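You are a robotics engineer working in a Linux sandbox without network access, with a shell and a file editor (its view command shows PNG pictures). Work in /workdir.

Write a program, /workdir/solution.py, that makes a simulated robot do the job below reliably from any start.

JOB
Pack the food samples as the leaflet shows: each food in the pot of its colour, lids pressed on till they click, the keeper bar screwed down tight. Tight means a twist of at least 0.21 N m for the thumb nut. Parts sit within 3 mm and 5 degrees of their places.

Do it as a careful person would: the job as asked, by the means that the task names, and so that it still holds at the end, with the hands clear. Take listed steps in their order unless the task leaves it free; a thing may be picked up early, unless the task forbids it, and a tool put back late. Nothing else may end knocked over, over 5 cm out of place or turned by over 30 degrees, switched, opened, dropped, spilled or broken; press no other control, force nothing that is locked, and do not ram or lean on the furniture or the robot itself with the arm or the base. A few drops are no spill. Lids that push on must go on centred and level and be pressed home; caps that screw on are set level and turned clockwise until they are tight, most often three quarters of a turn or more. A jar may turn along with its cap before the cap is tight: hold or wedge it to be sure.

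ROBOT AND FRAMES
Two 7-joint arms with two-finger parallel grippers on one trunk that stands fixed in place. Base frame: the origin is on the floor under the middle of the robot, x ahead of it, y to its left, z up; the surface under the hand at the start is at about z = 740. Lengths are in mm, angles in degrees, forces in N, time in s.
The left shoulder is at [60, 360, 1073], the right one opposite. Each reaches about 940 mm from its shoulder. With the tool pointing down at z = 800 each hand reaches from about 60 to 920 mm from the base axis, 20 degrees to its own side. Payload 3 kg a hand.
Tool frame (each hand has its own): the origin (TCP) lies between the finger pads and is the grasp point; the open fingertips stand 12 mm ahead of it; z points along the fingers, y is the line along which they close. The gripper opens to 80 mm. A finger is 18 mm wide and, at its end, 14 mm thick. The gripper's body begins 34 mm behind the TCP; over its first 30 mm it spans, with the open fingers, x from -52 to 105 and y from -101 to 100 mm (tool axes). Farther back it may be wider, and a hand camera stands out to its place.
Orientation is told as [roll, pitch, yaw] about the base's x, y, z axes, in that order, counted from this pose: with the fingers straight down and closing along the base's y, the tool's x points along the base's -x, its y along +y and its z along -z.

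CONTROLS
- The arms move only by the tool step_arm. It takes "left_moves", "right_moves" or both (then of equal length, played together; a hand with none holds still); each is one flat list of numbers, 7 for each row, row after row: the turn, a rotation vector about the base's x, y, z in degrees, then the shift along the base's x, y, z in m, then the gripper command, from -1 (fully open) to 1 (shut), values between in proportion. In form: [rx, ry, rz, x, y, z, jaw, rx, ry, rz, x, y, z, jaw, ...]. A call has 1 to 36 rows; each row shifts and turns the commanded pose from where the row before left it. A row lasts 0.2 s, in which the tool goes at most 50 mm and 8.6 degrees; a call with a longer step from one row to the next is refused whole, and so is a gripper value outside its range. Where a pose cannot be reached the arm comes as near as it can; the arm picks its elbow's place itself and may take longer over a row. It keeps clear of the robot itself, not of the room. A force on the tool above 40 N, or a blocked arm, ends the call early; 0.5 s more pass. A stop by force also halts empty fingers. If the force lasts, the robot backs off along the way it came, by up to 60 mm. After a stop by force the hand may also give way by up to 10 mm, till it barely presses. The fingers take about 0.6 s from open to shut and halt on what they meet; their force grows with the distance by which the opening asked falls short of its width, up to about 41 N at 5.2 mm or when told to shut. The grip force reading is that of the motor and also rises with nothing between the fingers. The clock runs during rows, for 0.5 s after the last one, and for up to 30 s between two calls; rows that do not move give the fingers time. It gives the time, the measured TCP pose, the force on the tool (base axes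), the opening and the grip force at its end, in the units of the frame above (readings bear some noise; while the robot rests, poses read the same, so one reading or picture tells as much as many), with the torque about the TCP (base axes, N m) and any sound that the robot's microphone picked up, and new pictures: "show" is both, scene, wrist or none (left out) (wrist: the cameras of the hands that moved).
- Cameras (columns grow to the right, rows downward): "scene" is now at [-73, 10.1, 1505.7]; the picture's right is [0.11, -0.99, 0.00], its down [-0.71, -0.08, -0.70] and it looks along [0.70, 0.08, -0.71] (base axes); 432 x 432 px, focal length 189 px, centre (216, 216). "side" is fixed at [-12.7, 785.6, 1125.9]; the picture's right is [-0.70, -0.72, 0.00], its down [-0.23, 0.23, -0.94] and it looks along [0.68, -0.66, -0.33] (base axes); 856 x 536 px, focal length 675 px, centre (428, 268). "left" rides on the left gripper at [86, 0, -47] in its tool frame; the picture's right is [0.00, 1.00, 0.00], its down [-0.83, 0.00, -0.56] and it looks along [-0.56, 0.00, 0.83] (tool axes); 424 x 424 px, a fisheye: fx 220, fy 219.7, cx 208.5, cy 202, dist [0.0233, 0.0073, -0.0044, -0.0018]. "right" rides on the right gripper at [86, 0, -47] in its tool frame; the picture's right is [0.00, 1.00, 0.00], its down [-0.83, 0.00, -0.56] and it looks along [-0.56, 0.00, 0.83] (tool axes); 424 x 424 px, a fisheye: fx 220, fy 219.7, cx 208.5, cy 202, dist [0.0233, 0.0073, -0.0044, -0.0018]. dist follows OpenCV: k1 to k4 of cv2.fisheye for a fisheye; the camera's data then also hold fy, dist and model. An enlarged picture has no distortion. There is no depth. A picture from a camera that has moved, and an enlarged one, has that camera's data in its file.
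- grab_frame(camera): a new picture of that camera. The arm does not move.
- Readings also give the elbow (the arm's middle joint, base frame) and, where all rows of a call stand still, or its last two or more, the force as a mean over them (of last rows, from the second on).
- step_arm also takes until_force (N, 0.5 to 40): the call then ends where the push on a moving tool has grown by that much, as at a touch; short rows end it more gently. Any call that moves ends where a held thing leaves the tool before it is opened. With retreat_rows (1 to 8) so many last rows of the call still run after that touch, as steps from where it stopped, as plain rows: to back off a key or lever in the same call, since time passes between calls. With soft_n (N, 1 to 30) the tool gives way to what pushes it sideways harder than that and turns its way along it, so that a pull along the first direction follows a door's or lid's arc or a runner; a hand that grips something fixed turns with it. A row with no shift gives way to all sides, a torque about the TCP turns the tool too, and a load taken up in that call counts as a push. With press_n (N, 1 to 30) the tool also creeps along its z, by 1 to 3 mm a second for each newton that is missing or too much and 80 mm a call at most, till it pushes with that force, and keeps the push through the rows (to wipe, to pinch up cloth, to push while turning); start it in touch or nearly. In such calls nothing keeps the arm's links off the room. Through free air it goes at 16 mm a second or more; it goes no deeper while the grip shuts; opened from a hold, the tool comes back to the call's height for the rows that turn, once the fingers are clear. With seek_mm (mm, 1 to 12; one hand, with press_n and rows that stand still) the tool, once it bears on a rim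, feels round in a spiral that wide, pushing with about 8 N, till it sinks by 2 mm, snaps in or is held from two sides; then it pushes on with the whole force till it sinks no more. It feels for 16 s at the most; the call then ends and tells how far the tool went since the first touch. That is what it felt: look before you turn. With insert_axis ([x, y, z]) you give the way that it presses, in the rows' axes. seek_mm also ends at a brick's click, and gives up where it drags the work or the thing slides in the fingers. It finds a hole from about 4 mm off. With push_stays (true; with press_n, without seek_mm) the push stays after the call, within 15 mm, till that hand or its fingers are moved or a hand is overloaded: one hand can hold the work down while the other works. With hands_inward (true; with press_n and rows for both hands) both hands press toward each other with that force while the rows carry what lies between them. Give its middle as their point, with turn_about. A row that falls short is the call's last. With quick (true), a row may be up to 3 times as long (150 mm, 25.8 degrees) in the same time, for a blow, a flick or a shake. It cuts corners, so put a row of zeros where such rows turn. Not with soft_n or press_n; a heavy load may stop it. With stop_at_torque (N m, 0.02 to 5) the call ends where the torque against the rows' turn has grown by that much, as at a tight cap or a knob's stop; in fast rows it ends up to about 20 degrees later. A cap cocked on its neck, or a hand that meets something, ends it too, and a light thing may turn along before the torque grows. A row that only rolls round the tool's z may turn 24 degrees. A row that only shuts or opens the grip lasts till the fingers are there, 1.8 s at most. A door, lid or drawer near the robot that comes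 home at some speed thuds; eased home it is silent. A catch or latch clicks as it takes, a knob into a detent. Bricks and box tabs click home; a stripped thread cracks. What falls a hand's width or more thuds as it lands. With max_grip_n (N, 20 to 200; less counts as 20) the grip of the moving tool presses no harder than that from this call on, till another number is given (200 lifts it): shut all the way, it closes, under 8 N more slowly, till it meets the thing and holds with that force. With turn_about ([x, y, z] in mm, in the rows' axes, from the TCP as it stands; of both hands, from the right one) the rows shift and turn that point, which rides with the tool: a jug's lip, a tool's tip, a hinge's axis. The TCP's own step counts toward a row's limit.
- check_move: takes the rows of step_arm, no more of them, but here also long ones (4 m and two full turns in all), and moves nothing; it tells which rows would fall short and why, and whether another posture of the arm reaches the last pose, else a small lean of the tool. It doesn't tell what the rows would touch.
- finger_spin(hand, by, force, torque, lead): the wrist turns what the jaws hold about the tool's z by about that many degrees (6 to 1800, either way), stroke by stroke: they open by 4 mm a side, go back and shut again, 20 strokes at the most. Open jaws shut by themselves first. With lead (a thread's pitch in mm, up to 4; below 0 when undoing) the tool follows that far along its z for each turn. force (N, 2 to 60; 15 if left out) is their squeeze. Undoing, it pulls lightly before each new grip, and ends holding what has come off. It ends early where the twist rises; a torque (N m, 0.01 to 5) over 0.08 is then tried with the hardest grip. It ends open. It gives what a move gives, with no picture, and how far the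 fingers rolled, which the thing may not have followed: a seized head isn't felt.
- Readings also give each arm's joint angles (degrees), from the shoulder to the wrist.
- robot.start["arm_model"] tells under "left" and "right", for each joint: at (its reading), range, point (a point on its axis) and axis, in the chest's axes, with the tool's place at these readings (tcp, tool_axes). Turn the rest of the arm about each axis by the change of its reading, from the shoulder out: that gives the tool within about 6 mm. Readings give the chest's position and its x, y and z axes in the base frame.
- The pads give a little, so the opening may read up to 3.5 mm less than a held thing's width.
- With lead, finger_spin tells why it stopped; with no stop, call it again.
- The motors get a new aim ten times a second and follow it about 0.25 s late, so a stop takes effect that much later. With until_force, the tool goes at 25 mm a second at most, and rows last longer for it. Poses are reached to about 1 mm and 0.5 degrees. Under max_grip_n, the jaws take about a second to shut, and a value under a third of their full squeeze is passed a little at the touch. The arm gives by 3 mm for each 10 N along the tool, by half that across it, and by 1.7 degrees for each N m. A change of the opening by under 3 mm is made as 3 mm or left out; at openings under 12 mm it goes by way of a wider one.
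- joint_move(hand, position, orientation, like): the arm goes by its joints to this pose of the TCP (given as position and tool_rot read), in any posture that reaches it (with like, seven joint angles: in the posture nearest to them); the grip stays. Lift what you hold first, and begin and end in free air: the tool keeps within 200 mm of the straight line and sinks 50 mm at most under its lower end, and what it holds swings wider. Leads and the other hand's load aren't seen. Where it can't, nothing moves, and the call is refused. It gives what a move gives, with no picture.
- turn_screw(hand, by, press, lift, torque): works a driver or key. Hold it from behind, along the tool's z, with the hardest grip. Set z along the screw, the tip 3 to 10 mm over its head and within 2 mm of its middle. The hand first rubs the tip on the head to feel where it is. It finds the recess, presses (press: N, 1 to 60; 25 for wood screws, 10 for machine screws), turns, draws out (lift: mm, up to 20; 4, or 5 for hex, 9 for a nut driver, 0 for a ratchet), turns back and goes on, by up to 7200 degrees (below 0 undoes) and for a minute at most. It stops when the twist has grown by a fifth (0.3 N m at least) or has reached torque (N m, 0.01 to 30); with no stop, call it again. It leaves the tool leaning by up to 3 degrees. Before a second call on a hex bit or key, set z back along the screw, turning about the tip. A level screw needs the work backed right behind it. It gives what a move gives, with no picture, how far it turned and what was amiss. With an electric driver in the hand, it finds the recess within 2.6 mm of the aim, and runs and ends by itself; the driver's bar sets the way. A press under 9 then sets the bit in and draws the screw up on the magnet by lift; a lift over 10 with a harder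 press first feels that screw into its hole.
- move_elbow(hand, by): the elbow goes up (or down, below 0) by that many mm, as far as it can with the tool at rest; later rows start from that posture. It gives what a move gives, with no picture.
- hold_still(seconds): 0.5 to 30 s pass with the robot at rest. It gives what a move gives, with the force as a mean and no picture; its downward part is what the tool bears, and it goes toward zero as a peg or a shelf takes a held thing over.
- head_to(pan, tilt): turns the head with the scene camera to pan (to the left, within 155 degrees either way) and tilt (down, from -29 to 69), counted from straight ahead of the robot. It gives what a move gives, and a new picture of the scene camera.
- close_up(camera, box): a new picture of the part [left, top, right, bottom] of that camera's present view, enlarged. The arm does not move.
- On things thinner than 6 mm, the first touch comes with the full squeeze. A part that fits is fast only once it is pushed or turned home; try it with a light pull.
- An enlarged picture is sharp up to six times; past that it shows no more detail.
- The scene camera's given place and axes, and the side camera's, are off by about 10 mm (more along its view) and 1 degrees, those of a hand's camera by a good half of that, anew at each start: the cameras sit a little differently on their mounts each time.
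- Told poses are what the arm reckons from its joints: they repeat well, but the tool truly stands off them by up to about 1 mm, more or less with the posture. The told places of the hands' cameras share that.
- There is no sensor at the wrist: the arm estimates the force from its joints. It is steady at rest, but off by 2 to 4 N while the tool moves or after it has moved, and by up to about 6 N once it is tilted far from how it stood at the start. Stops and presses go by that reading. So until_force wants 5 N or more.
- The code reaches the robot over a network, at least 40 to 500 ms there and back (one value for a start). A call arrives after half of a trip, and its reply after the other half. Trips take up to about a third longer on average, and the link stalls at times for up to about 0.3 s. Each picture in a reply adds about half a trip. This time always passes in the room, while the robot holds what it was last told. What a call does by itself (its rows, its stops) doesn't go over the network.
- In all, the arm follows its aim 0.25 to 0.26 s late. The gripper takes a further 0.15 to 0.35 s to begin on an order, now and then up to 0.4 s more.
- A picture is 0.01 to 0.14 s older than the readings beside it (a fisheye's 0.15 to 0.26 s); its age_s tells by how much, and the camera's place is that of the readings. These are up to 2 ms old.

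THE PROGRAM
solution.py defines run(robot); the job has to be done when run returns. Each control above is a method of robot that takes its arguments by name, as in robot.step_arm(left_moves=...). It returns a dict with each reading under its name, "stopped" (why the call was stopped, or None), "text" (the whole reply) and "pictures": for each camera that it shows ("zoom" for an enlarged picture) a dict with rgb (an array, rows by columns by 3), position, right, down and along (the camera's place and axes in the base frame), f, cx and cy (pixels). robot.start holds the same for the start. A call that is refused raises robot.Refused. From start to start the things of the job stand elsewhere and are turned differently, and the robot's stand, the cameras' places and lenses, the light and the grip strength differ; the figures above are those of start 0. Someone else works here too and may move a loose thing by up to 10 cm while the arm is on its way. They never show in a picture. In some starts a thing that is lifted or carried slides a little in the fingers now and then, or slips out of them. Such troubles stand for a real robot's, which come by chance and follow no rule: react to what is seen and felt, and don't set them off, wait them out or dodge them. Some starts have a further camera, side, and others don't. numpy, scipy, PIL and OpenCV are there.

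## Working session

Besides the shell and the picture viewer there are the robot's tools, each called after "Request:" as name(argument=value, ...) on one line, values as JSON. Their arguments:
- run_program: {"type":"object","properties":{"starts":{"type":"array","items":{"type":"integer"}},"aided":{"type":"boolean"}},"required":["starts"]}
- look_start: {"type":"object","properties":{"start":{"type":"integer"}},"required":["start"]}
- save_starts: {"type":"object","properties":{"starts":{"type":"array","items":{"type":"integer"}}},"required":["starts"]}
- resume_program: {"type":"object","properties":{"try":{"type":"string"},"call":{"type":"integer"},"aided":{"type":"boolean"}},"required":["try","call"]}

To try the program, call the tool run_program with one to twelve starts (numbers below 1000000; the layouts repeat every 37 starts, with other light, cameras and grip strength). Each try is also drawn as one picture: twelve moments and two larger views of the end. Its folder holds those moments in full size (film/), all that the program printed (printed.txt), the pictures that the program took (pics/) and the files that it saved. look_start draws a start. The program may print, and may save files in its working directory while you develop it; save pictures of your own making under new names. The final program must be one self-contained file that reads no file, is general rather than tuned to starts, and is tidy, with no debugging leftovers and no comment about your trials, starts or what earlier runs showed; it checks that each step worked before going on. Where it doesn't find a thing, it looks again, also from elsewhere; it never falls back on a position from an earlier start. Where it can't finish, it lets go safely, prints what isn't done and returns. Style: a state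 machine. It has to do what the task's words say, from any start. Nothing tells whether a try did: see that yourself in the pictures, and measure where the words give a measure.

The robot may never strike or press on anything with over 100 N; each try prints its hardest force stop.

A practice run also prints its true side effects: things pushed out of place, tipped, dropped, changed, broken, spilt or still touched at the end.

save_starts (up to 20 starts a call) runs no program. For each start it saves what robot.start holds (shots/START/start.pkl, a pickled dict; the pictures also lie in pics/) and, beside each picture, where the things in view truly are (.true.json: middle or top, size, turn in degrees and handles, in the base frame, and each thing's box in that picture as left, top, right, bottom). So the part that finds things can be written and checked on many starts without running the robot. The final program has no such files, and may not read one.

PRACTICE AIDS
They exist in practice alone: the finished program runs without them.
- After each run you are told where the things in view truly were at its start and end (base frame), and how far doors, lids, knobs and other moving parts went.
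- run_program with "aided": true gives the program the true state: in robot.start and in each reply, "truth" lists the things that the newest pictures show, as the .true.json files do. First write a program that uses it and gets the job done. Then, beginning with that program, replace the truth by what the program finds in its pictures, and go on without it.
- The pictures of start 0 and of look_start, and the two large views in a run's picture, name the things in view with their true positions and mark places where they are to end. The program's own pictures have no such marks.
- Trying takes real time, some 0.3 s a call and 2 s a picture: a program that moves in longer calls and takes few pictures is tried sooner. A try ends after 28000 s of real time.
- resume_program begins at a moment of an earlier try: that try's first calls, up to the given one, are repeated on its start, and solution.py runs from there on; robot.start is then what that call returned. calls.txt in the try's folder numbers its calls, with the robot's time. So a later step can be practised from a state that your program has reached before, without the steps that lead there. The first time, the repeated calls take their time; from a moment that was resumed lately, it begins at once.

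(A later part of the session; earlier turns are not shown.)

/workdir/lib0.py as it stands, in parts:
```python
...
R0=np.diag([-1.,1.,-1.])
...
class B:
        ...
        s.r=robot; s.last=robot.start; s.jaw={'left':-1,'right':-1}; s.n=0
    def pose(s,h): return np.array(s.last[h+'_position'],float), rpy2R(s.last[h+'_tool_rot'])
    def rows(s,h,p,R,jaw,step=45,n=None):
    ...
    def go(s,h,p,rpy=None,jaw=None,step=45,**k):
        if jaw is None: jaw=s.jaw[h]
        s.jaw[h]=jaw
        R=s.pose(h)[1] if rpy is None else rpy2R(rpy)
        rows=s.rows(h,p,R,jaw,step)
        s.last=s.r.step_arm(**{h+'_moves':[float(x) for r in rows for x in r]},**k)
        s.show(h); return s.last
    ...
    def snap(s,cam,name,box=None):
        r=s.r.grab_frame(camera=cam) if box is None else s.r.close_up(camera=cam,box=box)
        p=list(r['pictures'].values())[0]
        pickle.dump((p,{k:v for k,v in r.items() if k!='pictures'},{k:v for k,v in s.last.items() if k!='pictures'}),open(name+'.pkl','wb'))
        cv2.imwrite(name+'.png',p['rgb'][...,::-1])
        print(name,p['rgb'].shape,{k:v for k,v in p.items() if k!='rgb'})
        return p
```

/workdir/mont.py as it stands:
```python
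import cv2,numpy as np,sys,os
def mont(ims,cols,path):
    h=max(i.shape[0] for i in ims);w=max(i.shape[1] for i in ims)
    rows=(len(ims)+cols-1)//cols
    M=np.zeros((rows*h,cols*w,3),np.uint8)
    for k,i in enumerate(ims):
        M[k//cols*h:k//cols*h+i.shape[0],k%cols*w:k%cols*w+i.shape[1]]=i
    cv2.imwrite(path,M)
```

View /workdir/v.png

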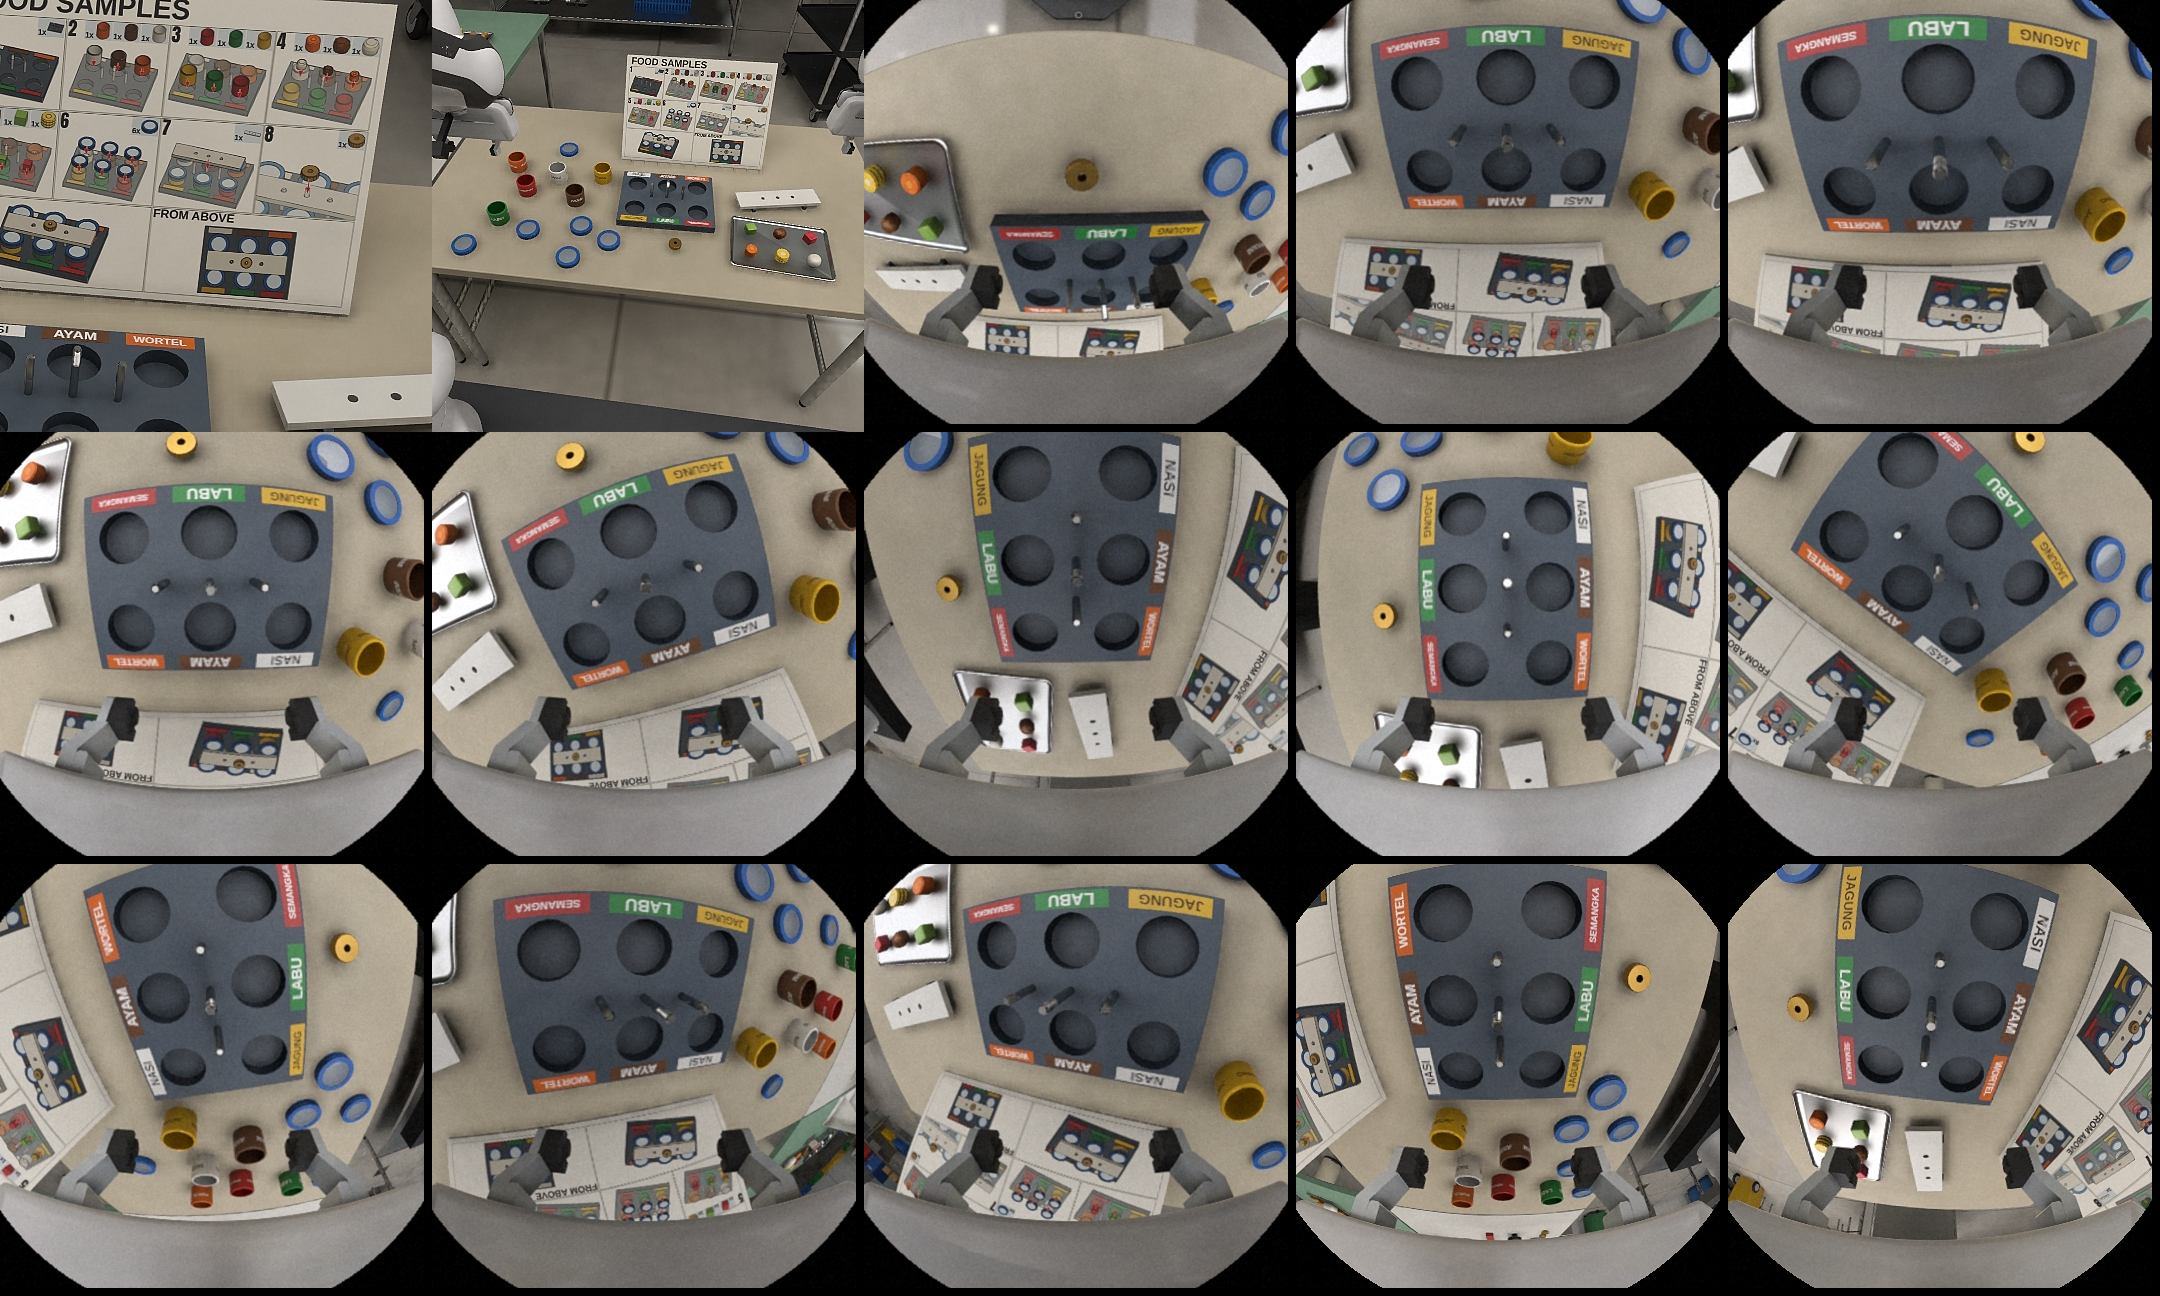

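```bash
cd /workdir; cat > vis0.py <<'E'
import numpy as np, cv2, pickle
from scipy.spatial.transform import Rotation as Rot
from scipy.optimize import least_squares
from scipy import ndimage as ndi
class Cam:
    def __init__(s,p,corr=None):
        s.p=p; s.rgb=p['rgb']
        R=np.stack([p['right'],p['down'],p['along']],1).astype(float); u,_,v=np.linalg.svd(R); s.R0=u@v; s.o0=np.array(p['position'],float)
        s.k=np.array(p['dist']) if p.get('model')=='fisheye' else None
        s.f=np.array([p['f'],p.get('fy',p['f'])]); s.c=np.array([p['cx'],p['cy']],float)
        s.set(corr)
        s.img=cv2.GaussianBlur(s.rgb.astype(np.float32),(0,0),0.7)
    def set(s,c):
        c=np.zeros(6) if c is None else np.asarray(c)
        s.R=s.R0@Rot.from_rotvec(c[3:6],degrees=True).as_matrix(); s.o=s.o0+s.R0@c[:3]; s.fs=1+(c[6]/100 if len(c)>6 else 0)
    def proj(s,P):
        q=(np.asarray(P,float)-s.o)@s.R
        if s.k is None: n=q[...,:2]/np.maximum(q[...,2:],1e-3)
        else:
            r=np.maximum(np.hypot(q[...,0],q[...,1]),1e-9); t=np.minimum(np.arctan2(r,q[...,2]),1.45); t2=t*t
            n=q[...,:2]*(t*(1+t2*(s.k[0]+t2*(s.k[1]+t2*(s.k[2]+t2*s.k[3]))))/r)[...,None]
        return n*s.f*s.fs+s.c+OFF
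    def ray(s,uv):
        n=(np.asarray(uv,float)-s.c-OFF)/s.f/s.fs
        if s.k is None: d=np.concatenate([n,np.ones_like(n[...,:1])],-1)
        else:
            td=np.maximum(np.hypot(n[...,0],n[...,1]),1e-9); t=td.copy()
            for _ in range(6): t2=t*t; t=td/(1+t2*(s.k[0]+t2*(s.k[1]+t2*(s.k[2]+t2*s.k[3]))))
            d=np.concatenate([n*(np.sin(t)/td)[...,None],np.cos(t)[...,None]],-1)
        return d@s.R.T
    def onz(s,uv,z):
        d=s.ray(uv); return s.o+d*((z-s.o[2])/d[...,2:])
    def sample(s,uv,img=None):
        uv=np.asarray(uv,np.float32)
        return cv2.remap(s.img if img is None else img,uv[...,0],uv[...,1],cv2.INTER_LINEAR)
OFF=np.array([-0.5,-0.5])
def load(path,corr=None):
    p,r,l=pickle.load(open(path,'rb')); c=Cam(p,corr); c.last=l; return c
def ortho(c,cx,cy,yaw,z,w,h,res):
    a=np.radians(yaw); U,V=np.meshgrid(np.arange(-w/2,w/2,res),np.arange(h/2,-h/2,-res))
    P=np.stack([cx+U*np.cos(a)-V*np.sin(a),cy+U*np.sin(a)+V*np.cos(a),0*U+z],-1)
    return c.sample(c.proj(P),c.rgb)
E
python3 - <<'E'
from vis0 import *
from mont import mont
ims=[]
for n in ['left_c0','left_c5']:
  c=load(f'runs/004_start0/{n}.pkl')
  o=ortho(c,675,7,-89,758,280,220,0.3)[...,::-1].copy()
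  for x in range(-140,141,20):
      cv2.line(o,(int((x+140)/.3),0),(int((x+140)/.3),15),(0,0,255),1);cv2.putText(o,str(x),(int((x+140)/.3)-10,28),0,.4,(0,0,255))
  for y in range(-100,101,20):
      cv2.line(o,(0,int((110-y)/.3)),(15,int((110-y)/.3)),(0,0,255),1);cv2.putText(o,str(y),(17,int((110-y)/.3)+4),0,.4,(0,0,255))
  ims.append(o)
mont(ims,2,'v.png')
E
```

```text
(no output)
```

View /workdir/v.png

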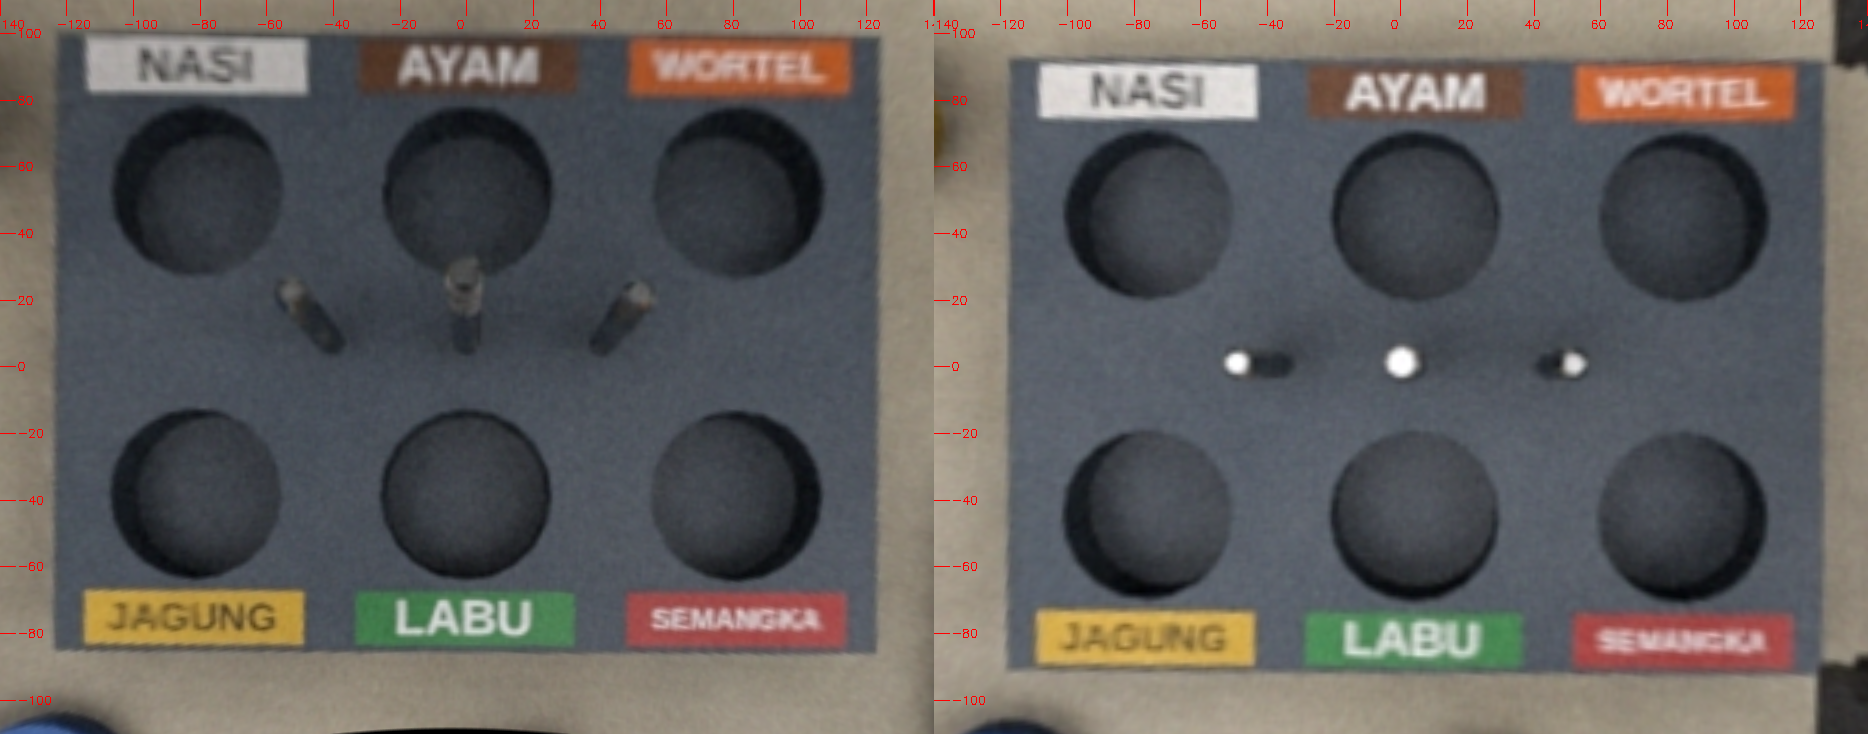

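```bash
cd /workdir; cat >> vis0.py <<'E'
def circ(c,r,z,n=48,a0=0,a1=360):
    a=np.radians(np.linspace(a0,a1,n,endpoint=False)); N=np.stack([np.cos(a),np.sin(a),0*a],1)
    return np.array([c[0],c[1],z])+r*N, np.stack([-N[:,1],N[:,0],0*a],1)
def seg(a,b,n):
    a=np.array(a,float);b=np.array(b,float);t=(np.arange(n)+.5)/n
    return a+t[:,None]*(b-a), np.tile((b-a)/np.linalg.norm(b-a),(n,1))
def edges(c,P,T,rng,step=0.25):
    uv=c.proj(P); t=c.proj(P+0.3*T)-uv; t/=np.linalg.norm(t,axis=1,keepdims=True)+1e-9; n=np.stack([t[:,1],-t[:,0]],1)
    s=np.arange(-rng-1,rng+1.01,step)
    prof=sum(c.sample(uv[:,None]+n[:,None]*s[None,:,None]+t[:,None]*k) for k in (-1,0,1))/3
    d=int(round(.75/step)); g=np.linalg.norm(prof[:,2*d:]-prof[:,:-2*d],axis=2); s=s[d:-d]
    w=g*np.exp(-.5*(s/(rng*1.0))**2)
    i=np.clip(w.argmax(1),2,len(s)-3); r=np.arange(len(i))
    for _ in range(3):
        i=np.clip(i+(g[r,i+1]>g[r,i])-(g[r,i-1]>g[r,i]).astype(int),2,len(s)-3)
    a,b,e=g[r,i-2],g[r,i],g[r,i+2]; o=np.clip(.5*(a-e)/np.minimum(a-2*b+e,-1e-6),-1,1)*2*step
    H,W=c.rgb.shape[:2]
    ok=(uv>4).all(1)&(uv<[W-5,H-5]).all(1)
    if c.k is not None: ok&=(np.linalg.norm(uv-c.c,axis=1)<232)&(uv[:,1]<262)
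    return uv+n*(s[i]+o)[:,None],n,b*ok
E
cat > ba0.py <<'E'
from vis0 import *
import sys
def model(g):
    px,py,r,lw,l0,l1,z=g
    L=[]
    for i in (-1,0,1):
        for j in (-1,1):
            L.append(circ((i*px,j*py),r,z))
            if (i,j)==(0,1): continue
            L+= [seg((i*px-lw,j*l0,z),(i*px+lw,j*l0,z),14),seg((i*px-lw,j*(l0+2),z),(i*px-lw,j*(l1-2),z),4),seg((i*px+lw,j*(l0+2),z),(i*px+lw,j*(l1-2),z),4)]
    return np.concatenate([l[0] for l in L]),np.concatenate([l[1] for l in L])
def world(x,P,T):
    R=Rot.from_euler('z',x[2],degrees=True).as_matrix()
    return P@R.T+[x[0],x[1],0],T@R.T
for hands in (['left'],['right'],['left','right']):
  cams=[(h,load(f'runs/004_start0/{h}_c{k}.pkl')) for h in hands for k in [0,1,2,3,4,5,6,7,8,9,'z0','z1']]
  x=np.array([675,7,-89,82,46,25.7,33.5,75,92,760]+[0]*14,float)
  def setc(x):
    for h,c in cams: c.set(x[10:17] if h=='left' else x[17:24])
  for rng in (14,10,6,4,2.5,2,2):
    setc(x); P,T=world(x,*model(x[3:10])); obs=[edges(c,P,T,rng*(1 if c.k is not None else 1.2)) for h,c in cams]
    def f(y,sep=False):
        setc(y); P,T=world(y,*model(y[3:10]))
        r=[(((c.proj(P)-o[0])*o[1]).sum(1))[o[2]>8] for (h,c),o in zip(cams,obs)]
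        if sep: return r
        return np.concatenate(r+[y[10:]*np.array([.01,.01,.01,.1,.1,.1,100]*2),(y[3:9]-x[3:9])*(30 if rng>5 else 0)])
    x=least_squares(f,x,loss='cauchy',f_scale=rng/4).x
  print(hands,x.round(2)); print([round(float(np.median(abs(r))),2) for r in f(x,True)])
  # per view offsets
  if len(hands)==2:
   for (h,c),o in zip(cams,obs):
    def g(d):
        P,T=world(x[:3]+[d[0],d[1],d[3]],*model(x[3:10])); P=P+[0,0,d[2]]
        return (((c.proj(P)-o[0])*o[1]).sum(1))[o[2]>8]
    r=least_squares(g,np.zeros(4),loss='cauchy',f_scale=.4); print(h,r.x.round(2),np.median(abs(r.fun)).round(2),c.last[h+'_tool_rot'])
pickle.dump(x,open('ba0.pkl','wb'))
E
time python3 ba0.py
```

```text
['left'] [ 6.7517e+02  6.4600e+00 -8.8580e+01  8.1800e+01  4.5830e+01  2.5760e+01
  3.3140e+01  7.5350e+01  9.2710e+01  7.6404e+02 -1.7900e+00 -1.4400e+00
 -1.0390e+01  8.0000e-02  4.9000e-01 -5.5000e-01 -0.0000e+00  0.0000e+00
  0.0000e+00  0.0000e+00  0.0000e+00  0.0000e+00  0.0000e+00  0.0000e+00]
[0.14, 0.16, 0.17, 0.15, 0.13, 0.13, 0.15, 0.16, 0.27, 0.17, 0.21, 0.25]
['right'] [ 6.7491e+02  6.4400e+00 -8.8990e+01  8.1750e+01  4.5810e+01  2.5790e+01
  3.3050e+01  8.8120e+01  9.1160e+01  7.6400e+02 -0.0000e+00 -0.0000e+00
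 -0.0000e+00 -0.0000e+00 -0.0000e+00 -0.0000e+00 -0.0000e+00  3.7500e+00
 -1.2710e+01 -1.2290e+01 -5.3000e-01  3.6000e-01  2.3000e-01  9.0000e-02]
[0.16, 0.19, 0.15, 0.15, 0.16, 0.14, 0.21, 0.15, 0.22, 0.15, 0.22, 0.21]
['left', 'right'] [ 6.7499e+02  6.4500e+00 -8.8940e+01  8.1840e+01  4.5860e+01  2.5800e+01
  3.3120e+01  7.5380e+01  9.3450e+01  7.6402e+02 -1.5600e+00 -1.6700e+00
 -1.0620e+01  5.0000e-02  3.2000e-01 -2.4000e-01 -0.0000e+00  3.7600e+00
 -1.2690e+01 -1.2590e+01 -5.4000e-01  3.7000e-01  1.8000e-01  1.5000e-01]
[0.14, 0.16, 0.13, 0.15, 0.18, 0.14, 0.18, 0.23, 0.27, 0.19, 0.24, 0.26, 0.15, 0.18, 0.13, 0.12, 0.15, 0.14, 0.16, 0.15, 0.2, 0.13, 0.18, 0.2]
left [ 0.13  0.06 -0.23  0.03] 0.12 [0.1, 0.2, 0.1]
left [ 0.02  0.09 -0.02  0.03] 0.15 [0.1, 0.2, 0.1]
left [-0.14 -0.08  0.03  0.  ] 0.11 [0.1, 14.5, 0.1]
left [-0.03 -0.15 -0.25 -0.02] 0.11 [-0.6, 12.2, -19.0]
left [ 0.14 -0.02 -0.19  0.  ] 0.13 [0.1, 0.3, -89.9]
left [-0.03  0.08 -0.17 -0.05] 0.11 [0.1, 24.8, -90.1]
left [ 0.13 -0.16 -0.12  0.01] 0.12 [-0.3, -0.1, 44.9]
left [ 0.21 -0.24 -0.06  0.01] 0.14 [0.0, -0.1, 80.3]
left [-0.26 -0.24 -0.3  -0.02] 0.13 [19.1, -0.2, 3.5]
left [ 0.27 -0.01 -0.05  0.06] 0.14 [-19.8, -0.1, -0.1]
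left [0.08 0.24 0.27 0.02] 0.14 [0.1, 0.2, 0.1]
left [0.03 0.2  0.34 0.03] 0.16 [0.1, 0.2, 0.1]
right [-0.02  0.06 -0.18  0.  ] 0.12 [0.0, 0.0, 0.0]
right [ 0.07 -0.08 -0.15  0.  ] 0.15 [0.0, 0.0, 0.0]
right [-0.1  -0.   -0.18  0.01] 0.11 [0.1, 13.4, 0.0]
right [-0.01 -0.05 -0.05  0.01] 0.12 [0.2, 13.0, 3.7]
right [-0.14  0.08 -0.1  -0.01] 0.12 [0.2, 0.1, 90.1]
right [-0.15 -0.03 -0.18 -0.03] 0.1 [-0.1, 22.4, 89.8]
right [-0.17  0.   -0.18 -0.  ] 0.11 [-0.3, 0.3, -44.9]
right [-0.12 -0.09 -0.08 -0.02] 0.13 [0.1, -0.1, -80.0]
right [-0.05 -0.24  0.04 -0.04] 0.12 [19.8, -0.2, -0.1]
right [-0.06 -0.05  0.01  0.04] 0.13 [-16.6, 0.0, 0.2]
right [0.02 0.16 0.41 0.  ] 0.14 [0.0, 0.0, 0.0]
right [ 0.07  0.06  0.24 -0.01] 0.14 [0.0, 0.0, 0.0]
real	0m8.832s
user	0m16.776s
sys	0m0.132s
```

```bash
cd /workdir; cat > ba1.py <<'E'
from vis0 import *
np.set_printoptions(suppress=True,linewidth=200)
exec(open('ba0.py').read().split('for hands in')[0])
x0=pickle.load(open('ba0.pkl','rb'))
for h in ('left','right'):
  cams=[load(f'runs/004_start0/{h}_c{k}.pkl') for k in [0,1,2,3,4,5,6,7,8,9,'z0','z1']]
  base=[(c.f.copy(),c.c.copy(),None if c.k is None else c.k.copy()) for c in cams]
  x=np.concatenate([x0[:10],x0[10:16] if h=='left' else x0[17:23],np.zeros(8)]); x[6:9]=33,75.5,92.5
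  def setc(x):
    for c,b in zip(cams,base):
        c.set(x[10:16])
        if c.k is not None: c.f=b[0]*(1+x[16]/100); c.c=b[1]+x[17:19]; c.k=b[2]+[x[22]/100,x[23]/100,0,0]
        else: c.f=b[0]*(1+x[19]/100); c.c=b[1]+x[20:22]
  for rng in (2.5,2,2):
    setc(x); P,T=world(x,*model(x[3:10])); obs=[edges(c,P,T,rng) for c in cams]
    def f(y,sep=False):
        setc(y); P,T=world(y,*model(y[3:10]))
        r=[(((c.proj(P)-o[0])*o[1]).sum(1))[o[2]>8] for c,o in zip(cams,obs)]
        if sep: return r
        return np.concatenate(r+[(y[3:5]-[82,46])*100,y[16:]*.3])
    r=least_squares(f,x,loss='cauchy',f_scale=.4);x=r.x
  print(h,x.round(2)); print([round(float(np.median(abs(r))),2) for r in f(x,True)])
  print((np.sqrt(np.diag(np.linalg.inv(r.jac.T@r.jac)))*.25).round(2))
E
time python3 ba1.py
```

```text
left [675.15   6.4  -88.73  82.08  46.    25.85  33.24  75.63  93.33 763.86  -1.68  -1.42 -10.75   0.06   0.39  -0.43  -0.01  -0.12  -0.09   0.02   0.24   0.27  -0.55   0.43]
[0.15, 0.17, 0.14, 0.13, 0.12, 0.13, 0.13, 0.14, 0.24, 0.18, 0.15, 0.16]
[  0.01   0.01   0.03   0.02   0.     0.01   0.02   0.02 671.02   0.04   0.06   0.07   0.12   0.03   0.02   0.03   0.06   0.07   0.13   0.07   0.09   0.15   0.13   0.14]
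right [674.87   6.42 -89.04  82.    45.97  25.87  33.16  75.56  94.25 763.75   3.96 -12.7  -13.46  -0.67   0.36   0.27   0.52   0.23   0.47   0.54   0.5    0.96  -0.56   0.4 ]
[0.13, 0.14, 0.11, 0.11, 0.1, 0.12, 0.13, 0.11, 0.15, 0.15, 0.14, 0.14]
[  0.01   0.01   0.03   0.     0.01   0.01   0.02   0.01 657.73   0.04   0.05   0.07   0.12   0.03   0.02   0.03   0.05   0.07   0.13   0.06   0.09   0.16   0.13   0.14]
real	0m2.292s
user	0m4.368s
sys	0m0.064s
```

```bash
cd /workdir; cat lib0.py > solution.py; cat >> solution.py <<'E'
def run(robot):
    b=B(robot)
    def st(): b.last=robot.hold_still(seconds=0.5)
    b.go('left',[563,433,900],[0,0,0]);
    for k,(p,a) in enumerate([([563,433,830],0),([600,433,840],0),([563,433,792],0),([563,433,830],-60),([533,349,830],0),([533,349,790],0),([533,349,762],0),([570,349,830],0),([533,349,830],-90)]):
        b.go('left',p,[0,0,a]); st(); b.snap('left',f'o{k}')
        if k in (2,6): b.snap('left',f'oz{k}',[140,190,280,330]); b.snap('side',f'os{k}',[150,100,650,450])
    b.go('left',[600,7,880],[0,0,0]); st(); b.snap('left','st0'); b.snap('left','stz0',[140,220,280,360])
    b.go('left',[675,7,850],[0,0,0]); st(); b.snap('left','st1'); b.snap('left','stz1',[170,200,250,280])
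    b.snap('side','sst',[400,190,560,300])
    b.snap('side','sh',[330,50,660,320])
    b.go('left',[515,-43,850],[0,0,0]); b.go('left',[515,-43,790],[0,0,0]); st(); b.snap('left','n0'); b.snap('left','nz0',[170,190,250,270])
    b.go('left',[580,-43,820],[0,0,0]); st(); b.snap('left','n1'); b.snap('left','nz1',[170,70,250,150])
    b.go('left',[580,-43,950],[0,0,0])
    b.go('left',[550,350,1000],[0,0,0],jaw=0); st(); b.snap('left','half')
    b.go('right',[714,-291,900],[0,0,0])
    b.go('right',[714,-291,860],[0,0,90]); st(); b.snap('right','b0')
    b.go('right',[714,-291,800],[0,0,101]); st(); b.snap('right','b1')
    b.go('right',[714,-291,900],[0,0,0]); st(); b.snap('right','b2')
    b.go('right',[600,-280,900],[0,0,0]); st(); b.snap('right','f0')
    b.go('right',[590,-280,820],[0,0,0]); st(); b.snap('right','f1')
    b.go('right',[523,-275,810],[0,0,0]); st(); b.snap('right','f2')
E
```

```text
(no output)
```

Request:
run_program(starts=[0])

```text
start 0: the program ran to its end; ended at 68 s after 74 calls; force stops 2, the hardest at 56 N; side effects: none; picture: runs/005_start0/film.png
truly, at the start (base frame, mm): sample carrier middle [675.0, 7.0, 782.0], turned -89.0 degrees; white sample pot middle [735.0, 320.0, 762.0], turned -91.0 degrees; rice ball middle [517.0, -347.0, 756.0], turned -81.0 degrees; brown sample pot middle [652.0, 252.0, 762.0], turned -66.0 degrees; chicken bite middle [592.0, -281.0, 755.0], turned -67.0 degrees; orange sample pot middle [766.0, 449.0, 762.0], turned -122.0 degrees; carrot round middle [529.0, -203.0, 755.0], turned -95.0 degrees; yellow sample pot middle [750.0, 193.0, 762.0], turned 139.0 degrees; small corn round middle [523.0, -275.0, 754.0], turned -88.0 degrees; green sample pot middle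 [563.0, 433.0, 762.0], turned -75.0 degrees; chayote cube middle [598.0, -209.0, 755.0], turned -74.0 degrees; red sample pot middle [672.0, 392.0, 762.0], turned -73.0 degrees; watermelon cube middle [587.0, -353.0, 755.0], turned -60.0 degrees; keeper bar middle [714.0, -291.0, 757.0], turned -79.0 degrees; pot lid middle [467.0, 489.0, 747.0], turned 43.0 degrees; pot lid middle [533.0, 349.0, 747.0], turned -71.0 degrees
truly, at the end (base frame, mm): sample carrier middle [675.0, 7.0, 782.0], turned -89.0 degrees; white sample pot middle [735.0, 320.0, 762.0], turned -91.0 degrees; rice ball middle [517.0, -347.0, 756.0], turned -81.0 degrees; brown sample pot middle [652.0, 252.0, 762.0], turned -66.0 degrees; chicken bite middle [592.0, -281.0, 755.0], turned -67.0 degrees; orange sample pot middle [766.0, 449.0, 762.0], turned -122.0 degrees; carrot round middle [529.0, -203.0, 755.0], turned -95.0 degrees; yellow sample pot middle [750.0, 193.0, 762.0], turned 139.0 degrees; small corn round middle [523.0, -275.0, 754.0], turned -88.0 degrees; green sample pot middle [475.0, 433.0, 765.0], turned 25.0 degrees; chayote cube middle [598.0, -209.0, 755.0], turned -74.0 degrees; red sample pot middle [672.0, 392.0, 762.0], turned -73.0 degrees; watermelon cube middle [587.0, -353.0, 755.0], turned -60.0 degrees; keeper bar middle [714.0, -291.0, 757.0], turned -79.0 degrees; pot lid middle [467.0, 489.0, 747.0], turned 43.0 degrees; pot lid middle [533.0, 349.0, 747.0], turned -71.0 degrees
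] gap 80.1 0.1 None
b0 (424, 424, 3) {'position': array([ 715.7, -375.7,  907.8]), 'right': array([-1.    ,  0.0011,  0.0036]), 'down': array([0.0028, 0.8287, 0.5598]), 'along': array([-0.0024,  0.5598, -0.8287]), 'f': 220.0, 'cx': 208.5, 'cy': 202.0, 'fy': 219.7, 'dist': array([ 0.0233,  0.0073, -0.0044, -0.0018]), 'model': 'fisheye', 'age_s': 0.19}
55.7 right [714.3, -290.4, 799.7] [-0.2, -0.3, 100.9] F [-1.4, 1.7, 0.8] gap 80.1 0.0 None
b1 (424, 424, 3) {'position': array([ 731.2, -373.4,  846.7]), 'right': array([-0.9819, -0.1893, -0.0025]), 'down': array([-0.1573,  0.8089,  0.5665]), 'along': array([-0.1052,  0.5567, -0.824 ]), 'f': 220.0, 'cx': 208.5, 'cy': 202.0, 'fy': 219.7, 'dist': array([ 0.0233,  0.0073, -0.0044, -0.0018]), 'model': 'fisheye', 'age_s': 0.187}
60.1 right [714.1, -290.6, 898.8] [-0.1, 0.0, -0.1] F [-1.0, 2.5, -1.4] gap 80.1 0.1 None
b2 (424, 424, 3) {'position': array([ 629.7, -292.1,  947.6]), 'right': array([-0.0018,  1.    , -0.002 ]), 'down': array([0.8267, 0.0026, 0.5628]), 'along': array([ 5.628e-01, -7.000e-04, -8.267e-01]), 'f': 220.0, 'cx': 208.5, 'cy': 202.0, 'fy': 219.7, 'dist': array([ 0.0233,  0.0073, -0.0044, -0.0018]), 'model': 'fisheye', 'age_s': 0.2}
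62.4 right [599.1, -280.0, 900.4] [-0.1, -0.3, 0.1] F [-2.3, 0.0, -0.2] gap 80.1 0.0 None
f0 (424, 424, 3) {'position': array([ 515.3, -281.1,  947.6]), 'right': array([-0.0018,  1.    , -0.0019]), 'down': array([0.8268, 0.0026, 0.5624]), 'along': array([ 5.624e-01, -5.000e-04, -8.268e-01]), 'f': 220.0, 'cx': 208.5, 'cy': 202.0, 'fy': 219.7, 'dist': array([ 0.0233,  0.0073, -0.0044, -0.0018]), 'model': 'fisheye', 'age_s': 0.183}
64.6 right [589.5, -279.6, 820.1] [-0.1, 0.0, 0.2] F [-0.9, 0.2, -1.2] gap 80.1 0.0 None
f1 (424, 424, 3) {'position': array([ 504.8, -281.1,  867.6]), 'right': array([-0.002,  1.   , -0.002]), 'down': array([0.8267, 0.0027, 0.5626]), 'along': array([ 5.626e-01, -5.000e-04, -8.267e-01]), 'f': 220.0, 'cx': 208.5, 'cy': 202.0, 'fy': 219.7, 'dist': array([ 0.0233,  0.0073, -0.0044, -0.0018]), 'model': 'fisheye', 'age_s': 0.199}
66.8 right [523.1, -275.1, 809.3] [0.4, -0.1, 0.0] F [-1.1, 0.4, -1.4] gap 80.1 0.0 None
f2 (424, 424, 3) {'position': array([ 438.9, -276.6,  857.1]), 'right': array([-0.001 ,  1.    ,  0.0066]), 'down': array([ 0.828 , -0.0029,  0.5607]), 'along': array([ 0.5607,  0.006 , -0.8279]), 'f': 220.0, 'cx': 208.5, 'cy': 202.0, 'fy': 219.7, 'dist': array([ 0.0233,  0.0073, -0.0044, -0.0018]), 'model': 'fisheye', 'age_s': 0.196}
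```

```bash
cd /workdir; python3 -c "
from mont import *
d='runs/005_start0/'
ims=[cv2.imread(d+n+'.png') for n in ['os2','os6','sst','sh']]
print([i.shape for i in ims])
mont(ims,2,'v.png')
ims=[cv2.imread(d+n+'.png') for n in ['o2','oz2','o6','oz6','stz0','stz1','nz0','nz1','b0','b1','f1','f2']]
mont(ims,4,'v2.png')
"
```

```text
[(536, 856, 3), (536, 856, 3), (536, 856, 3), (536, 856, 3)]
```

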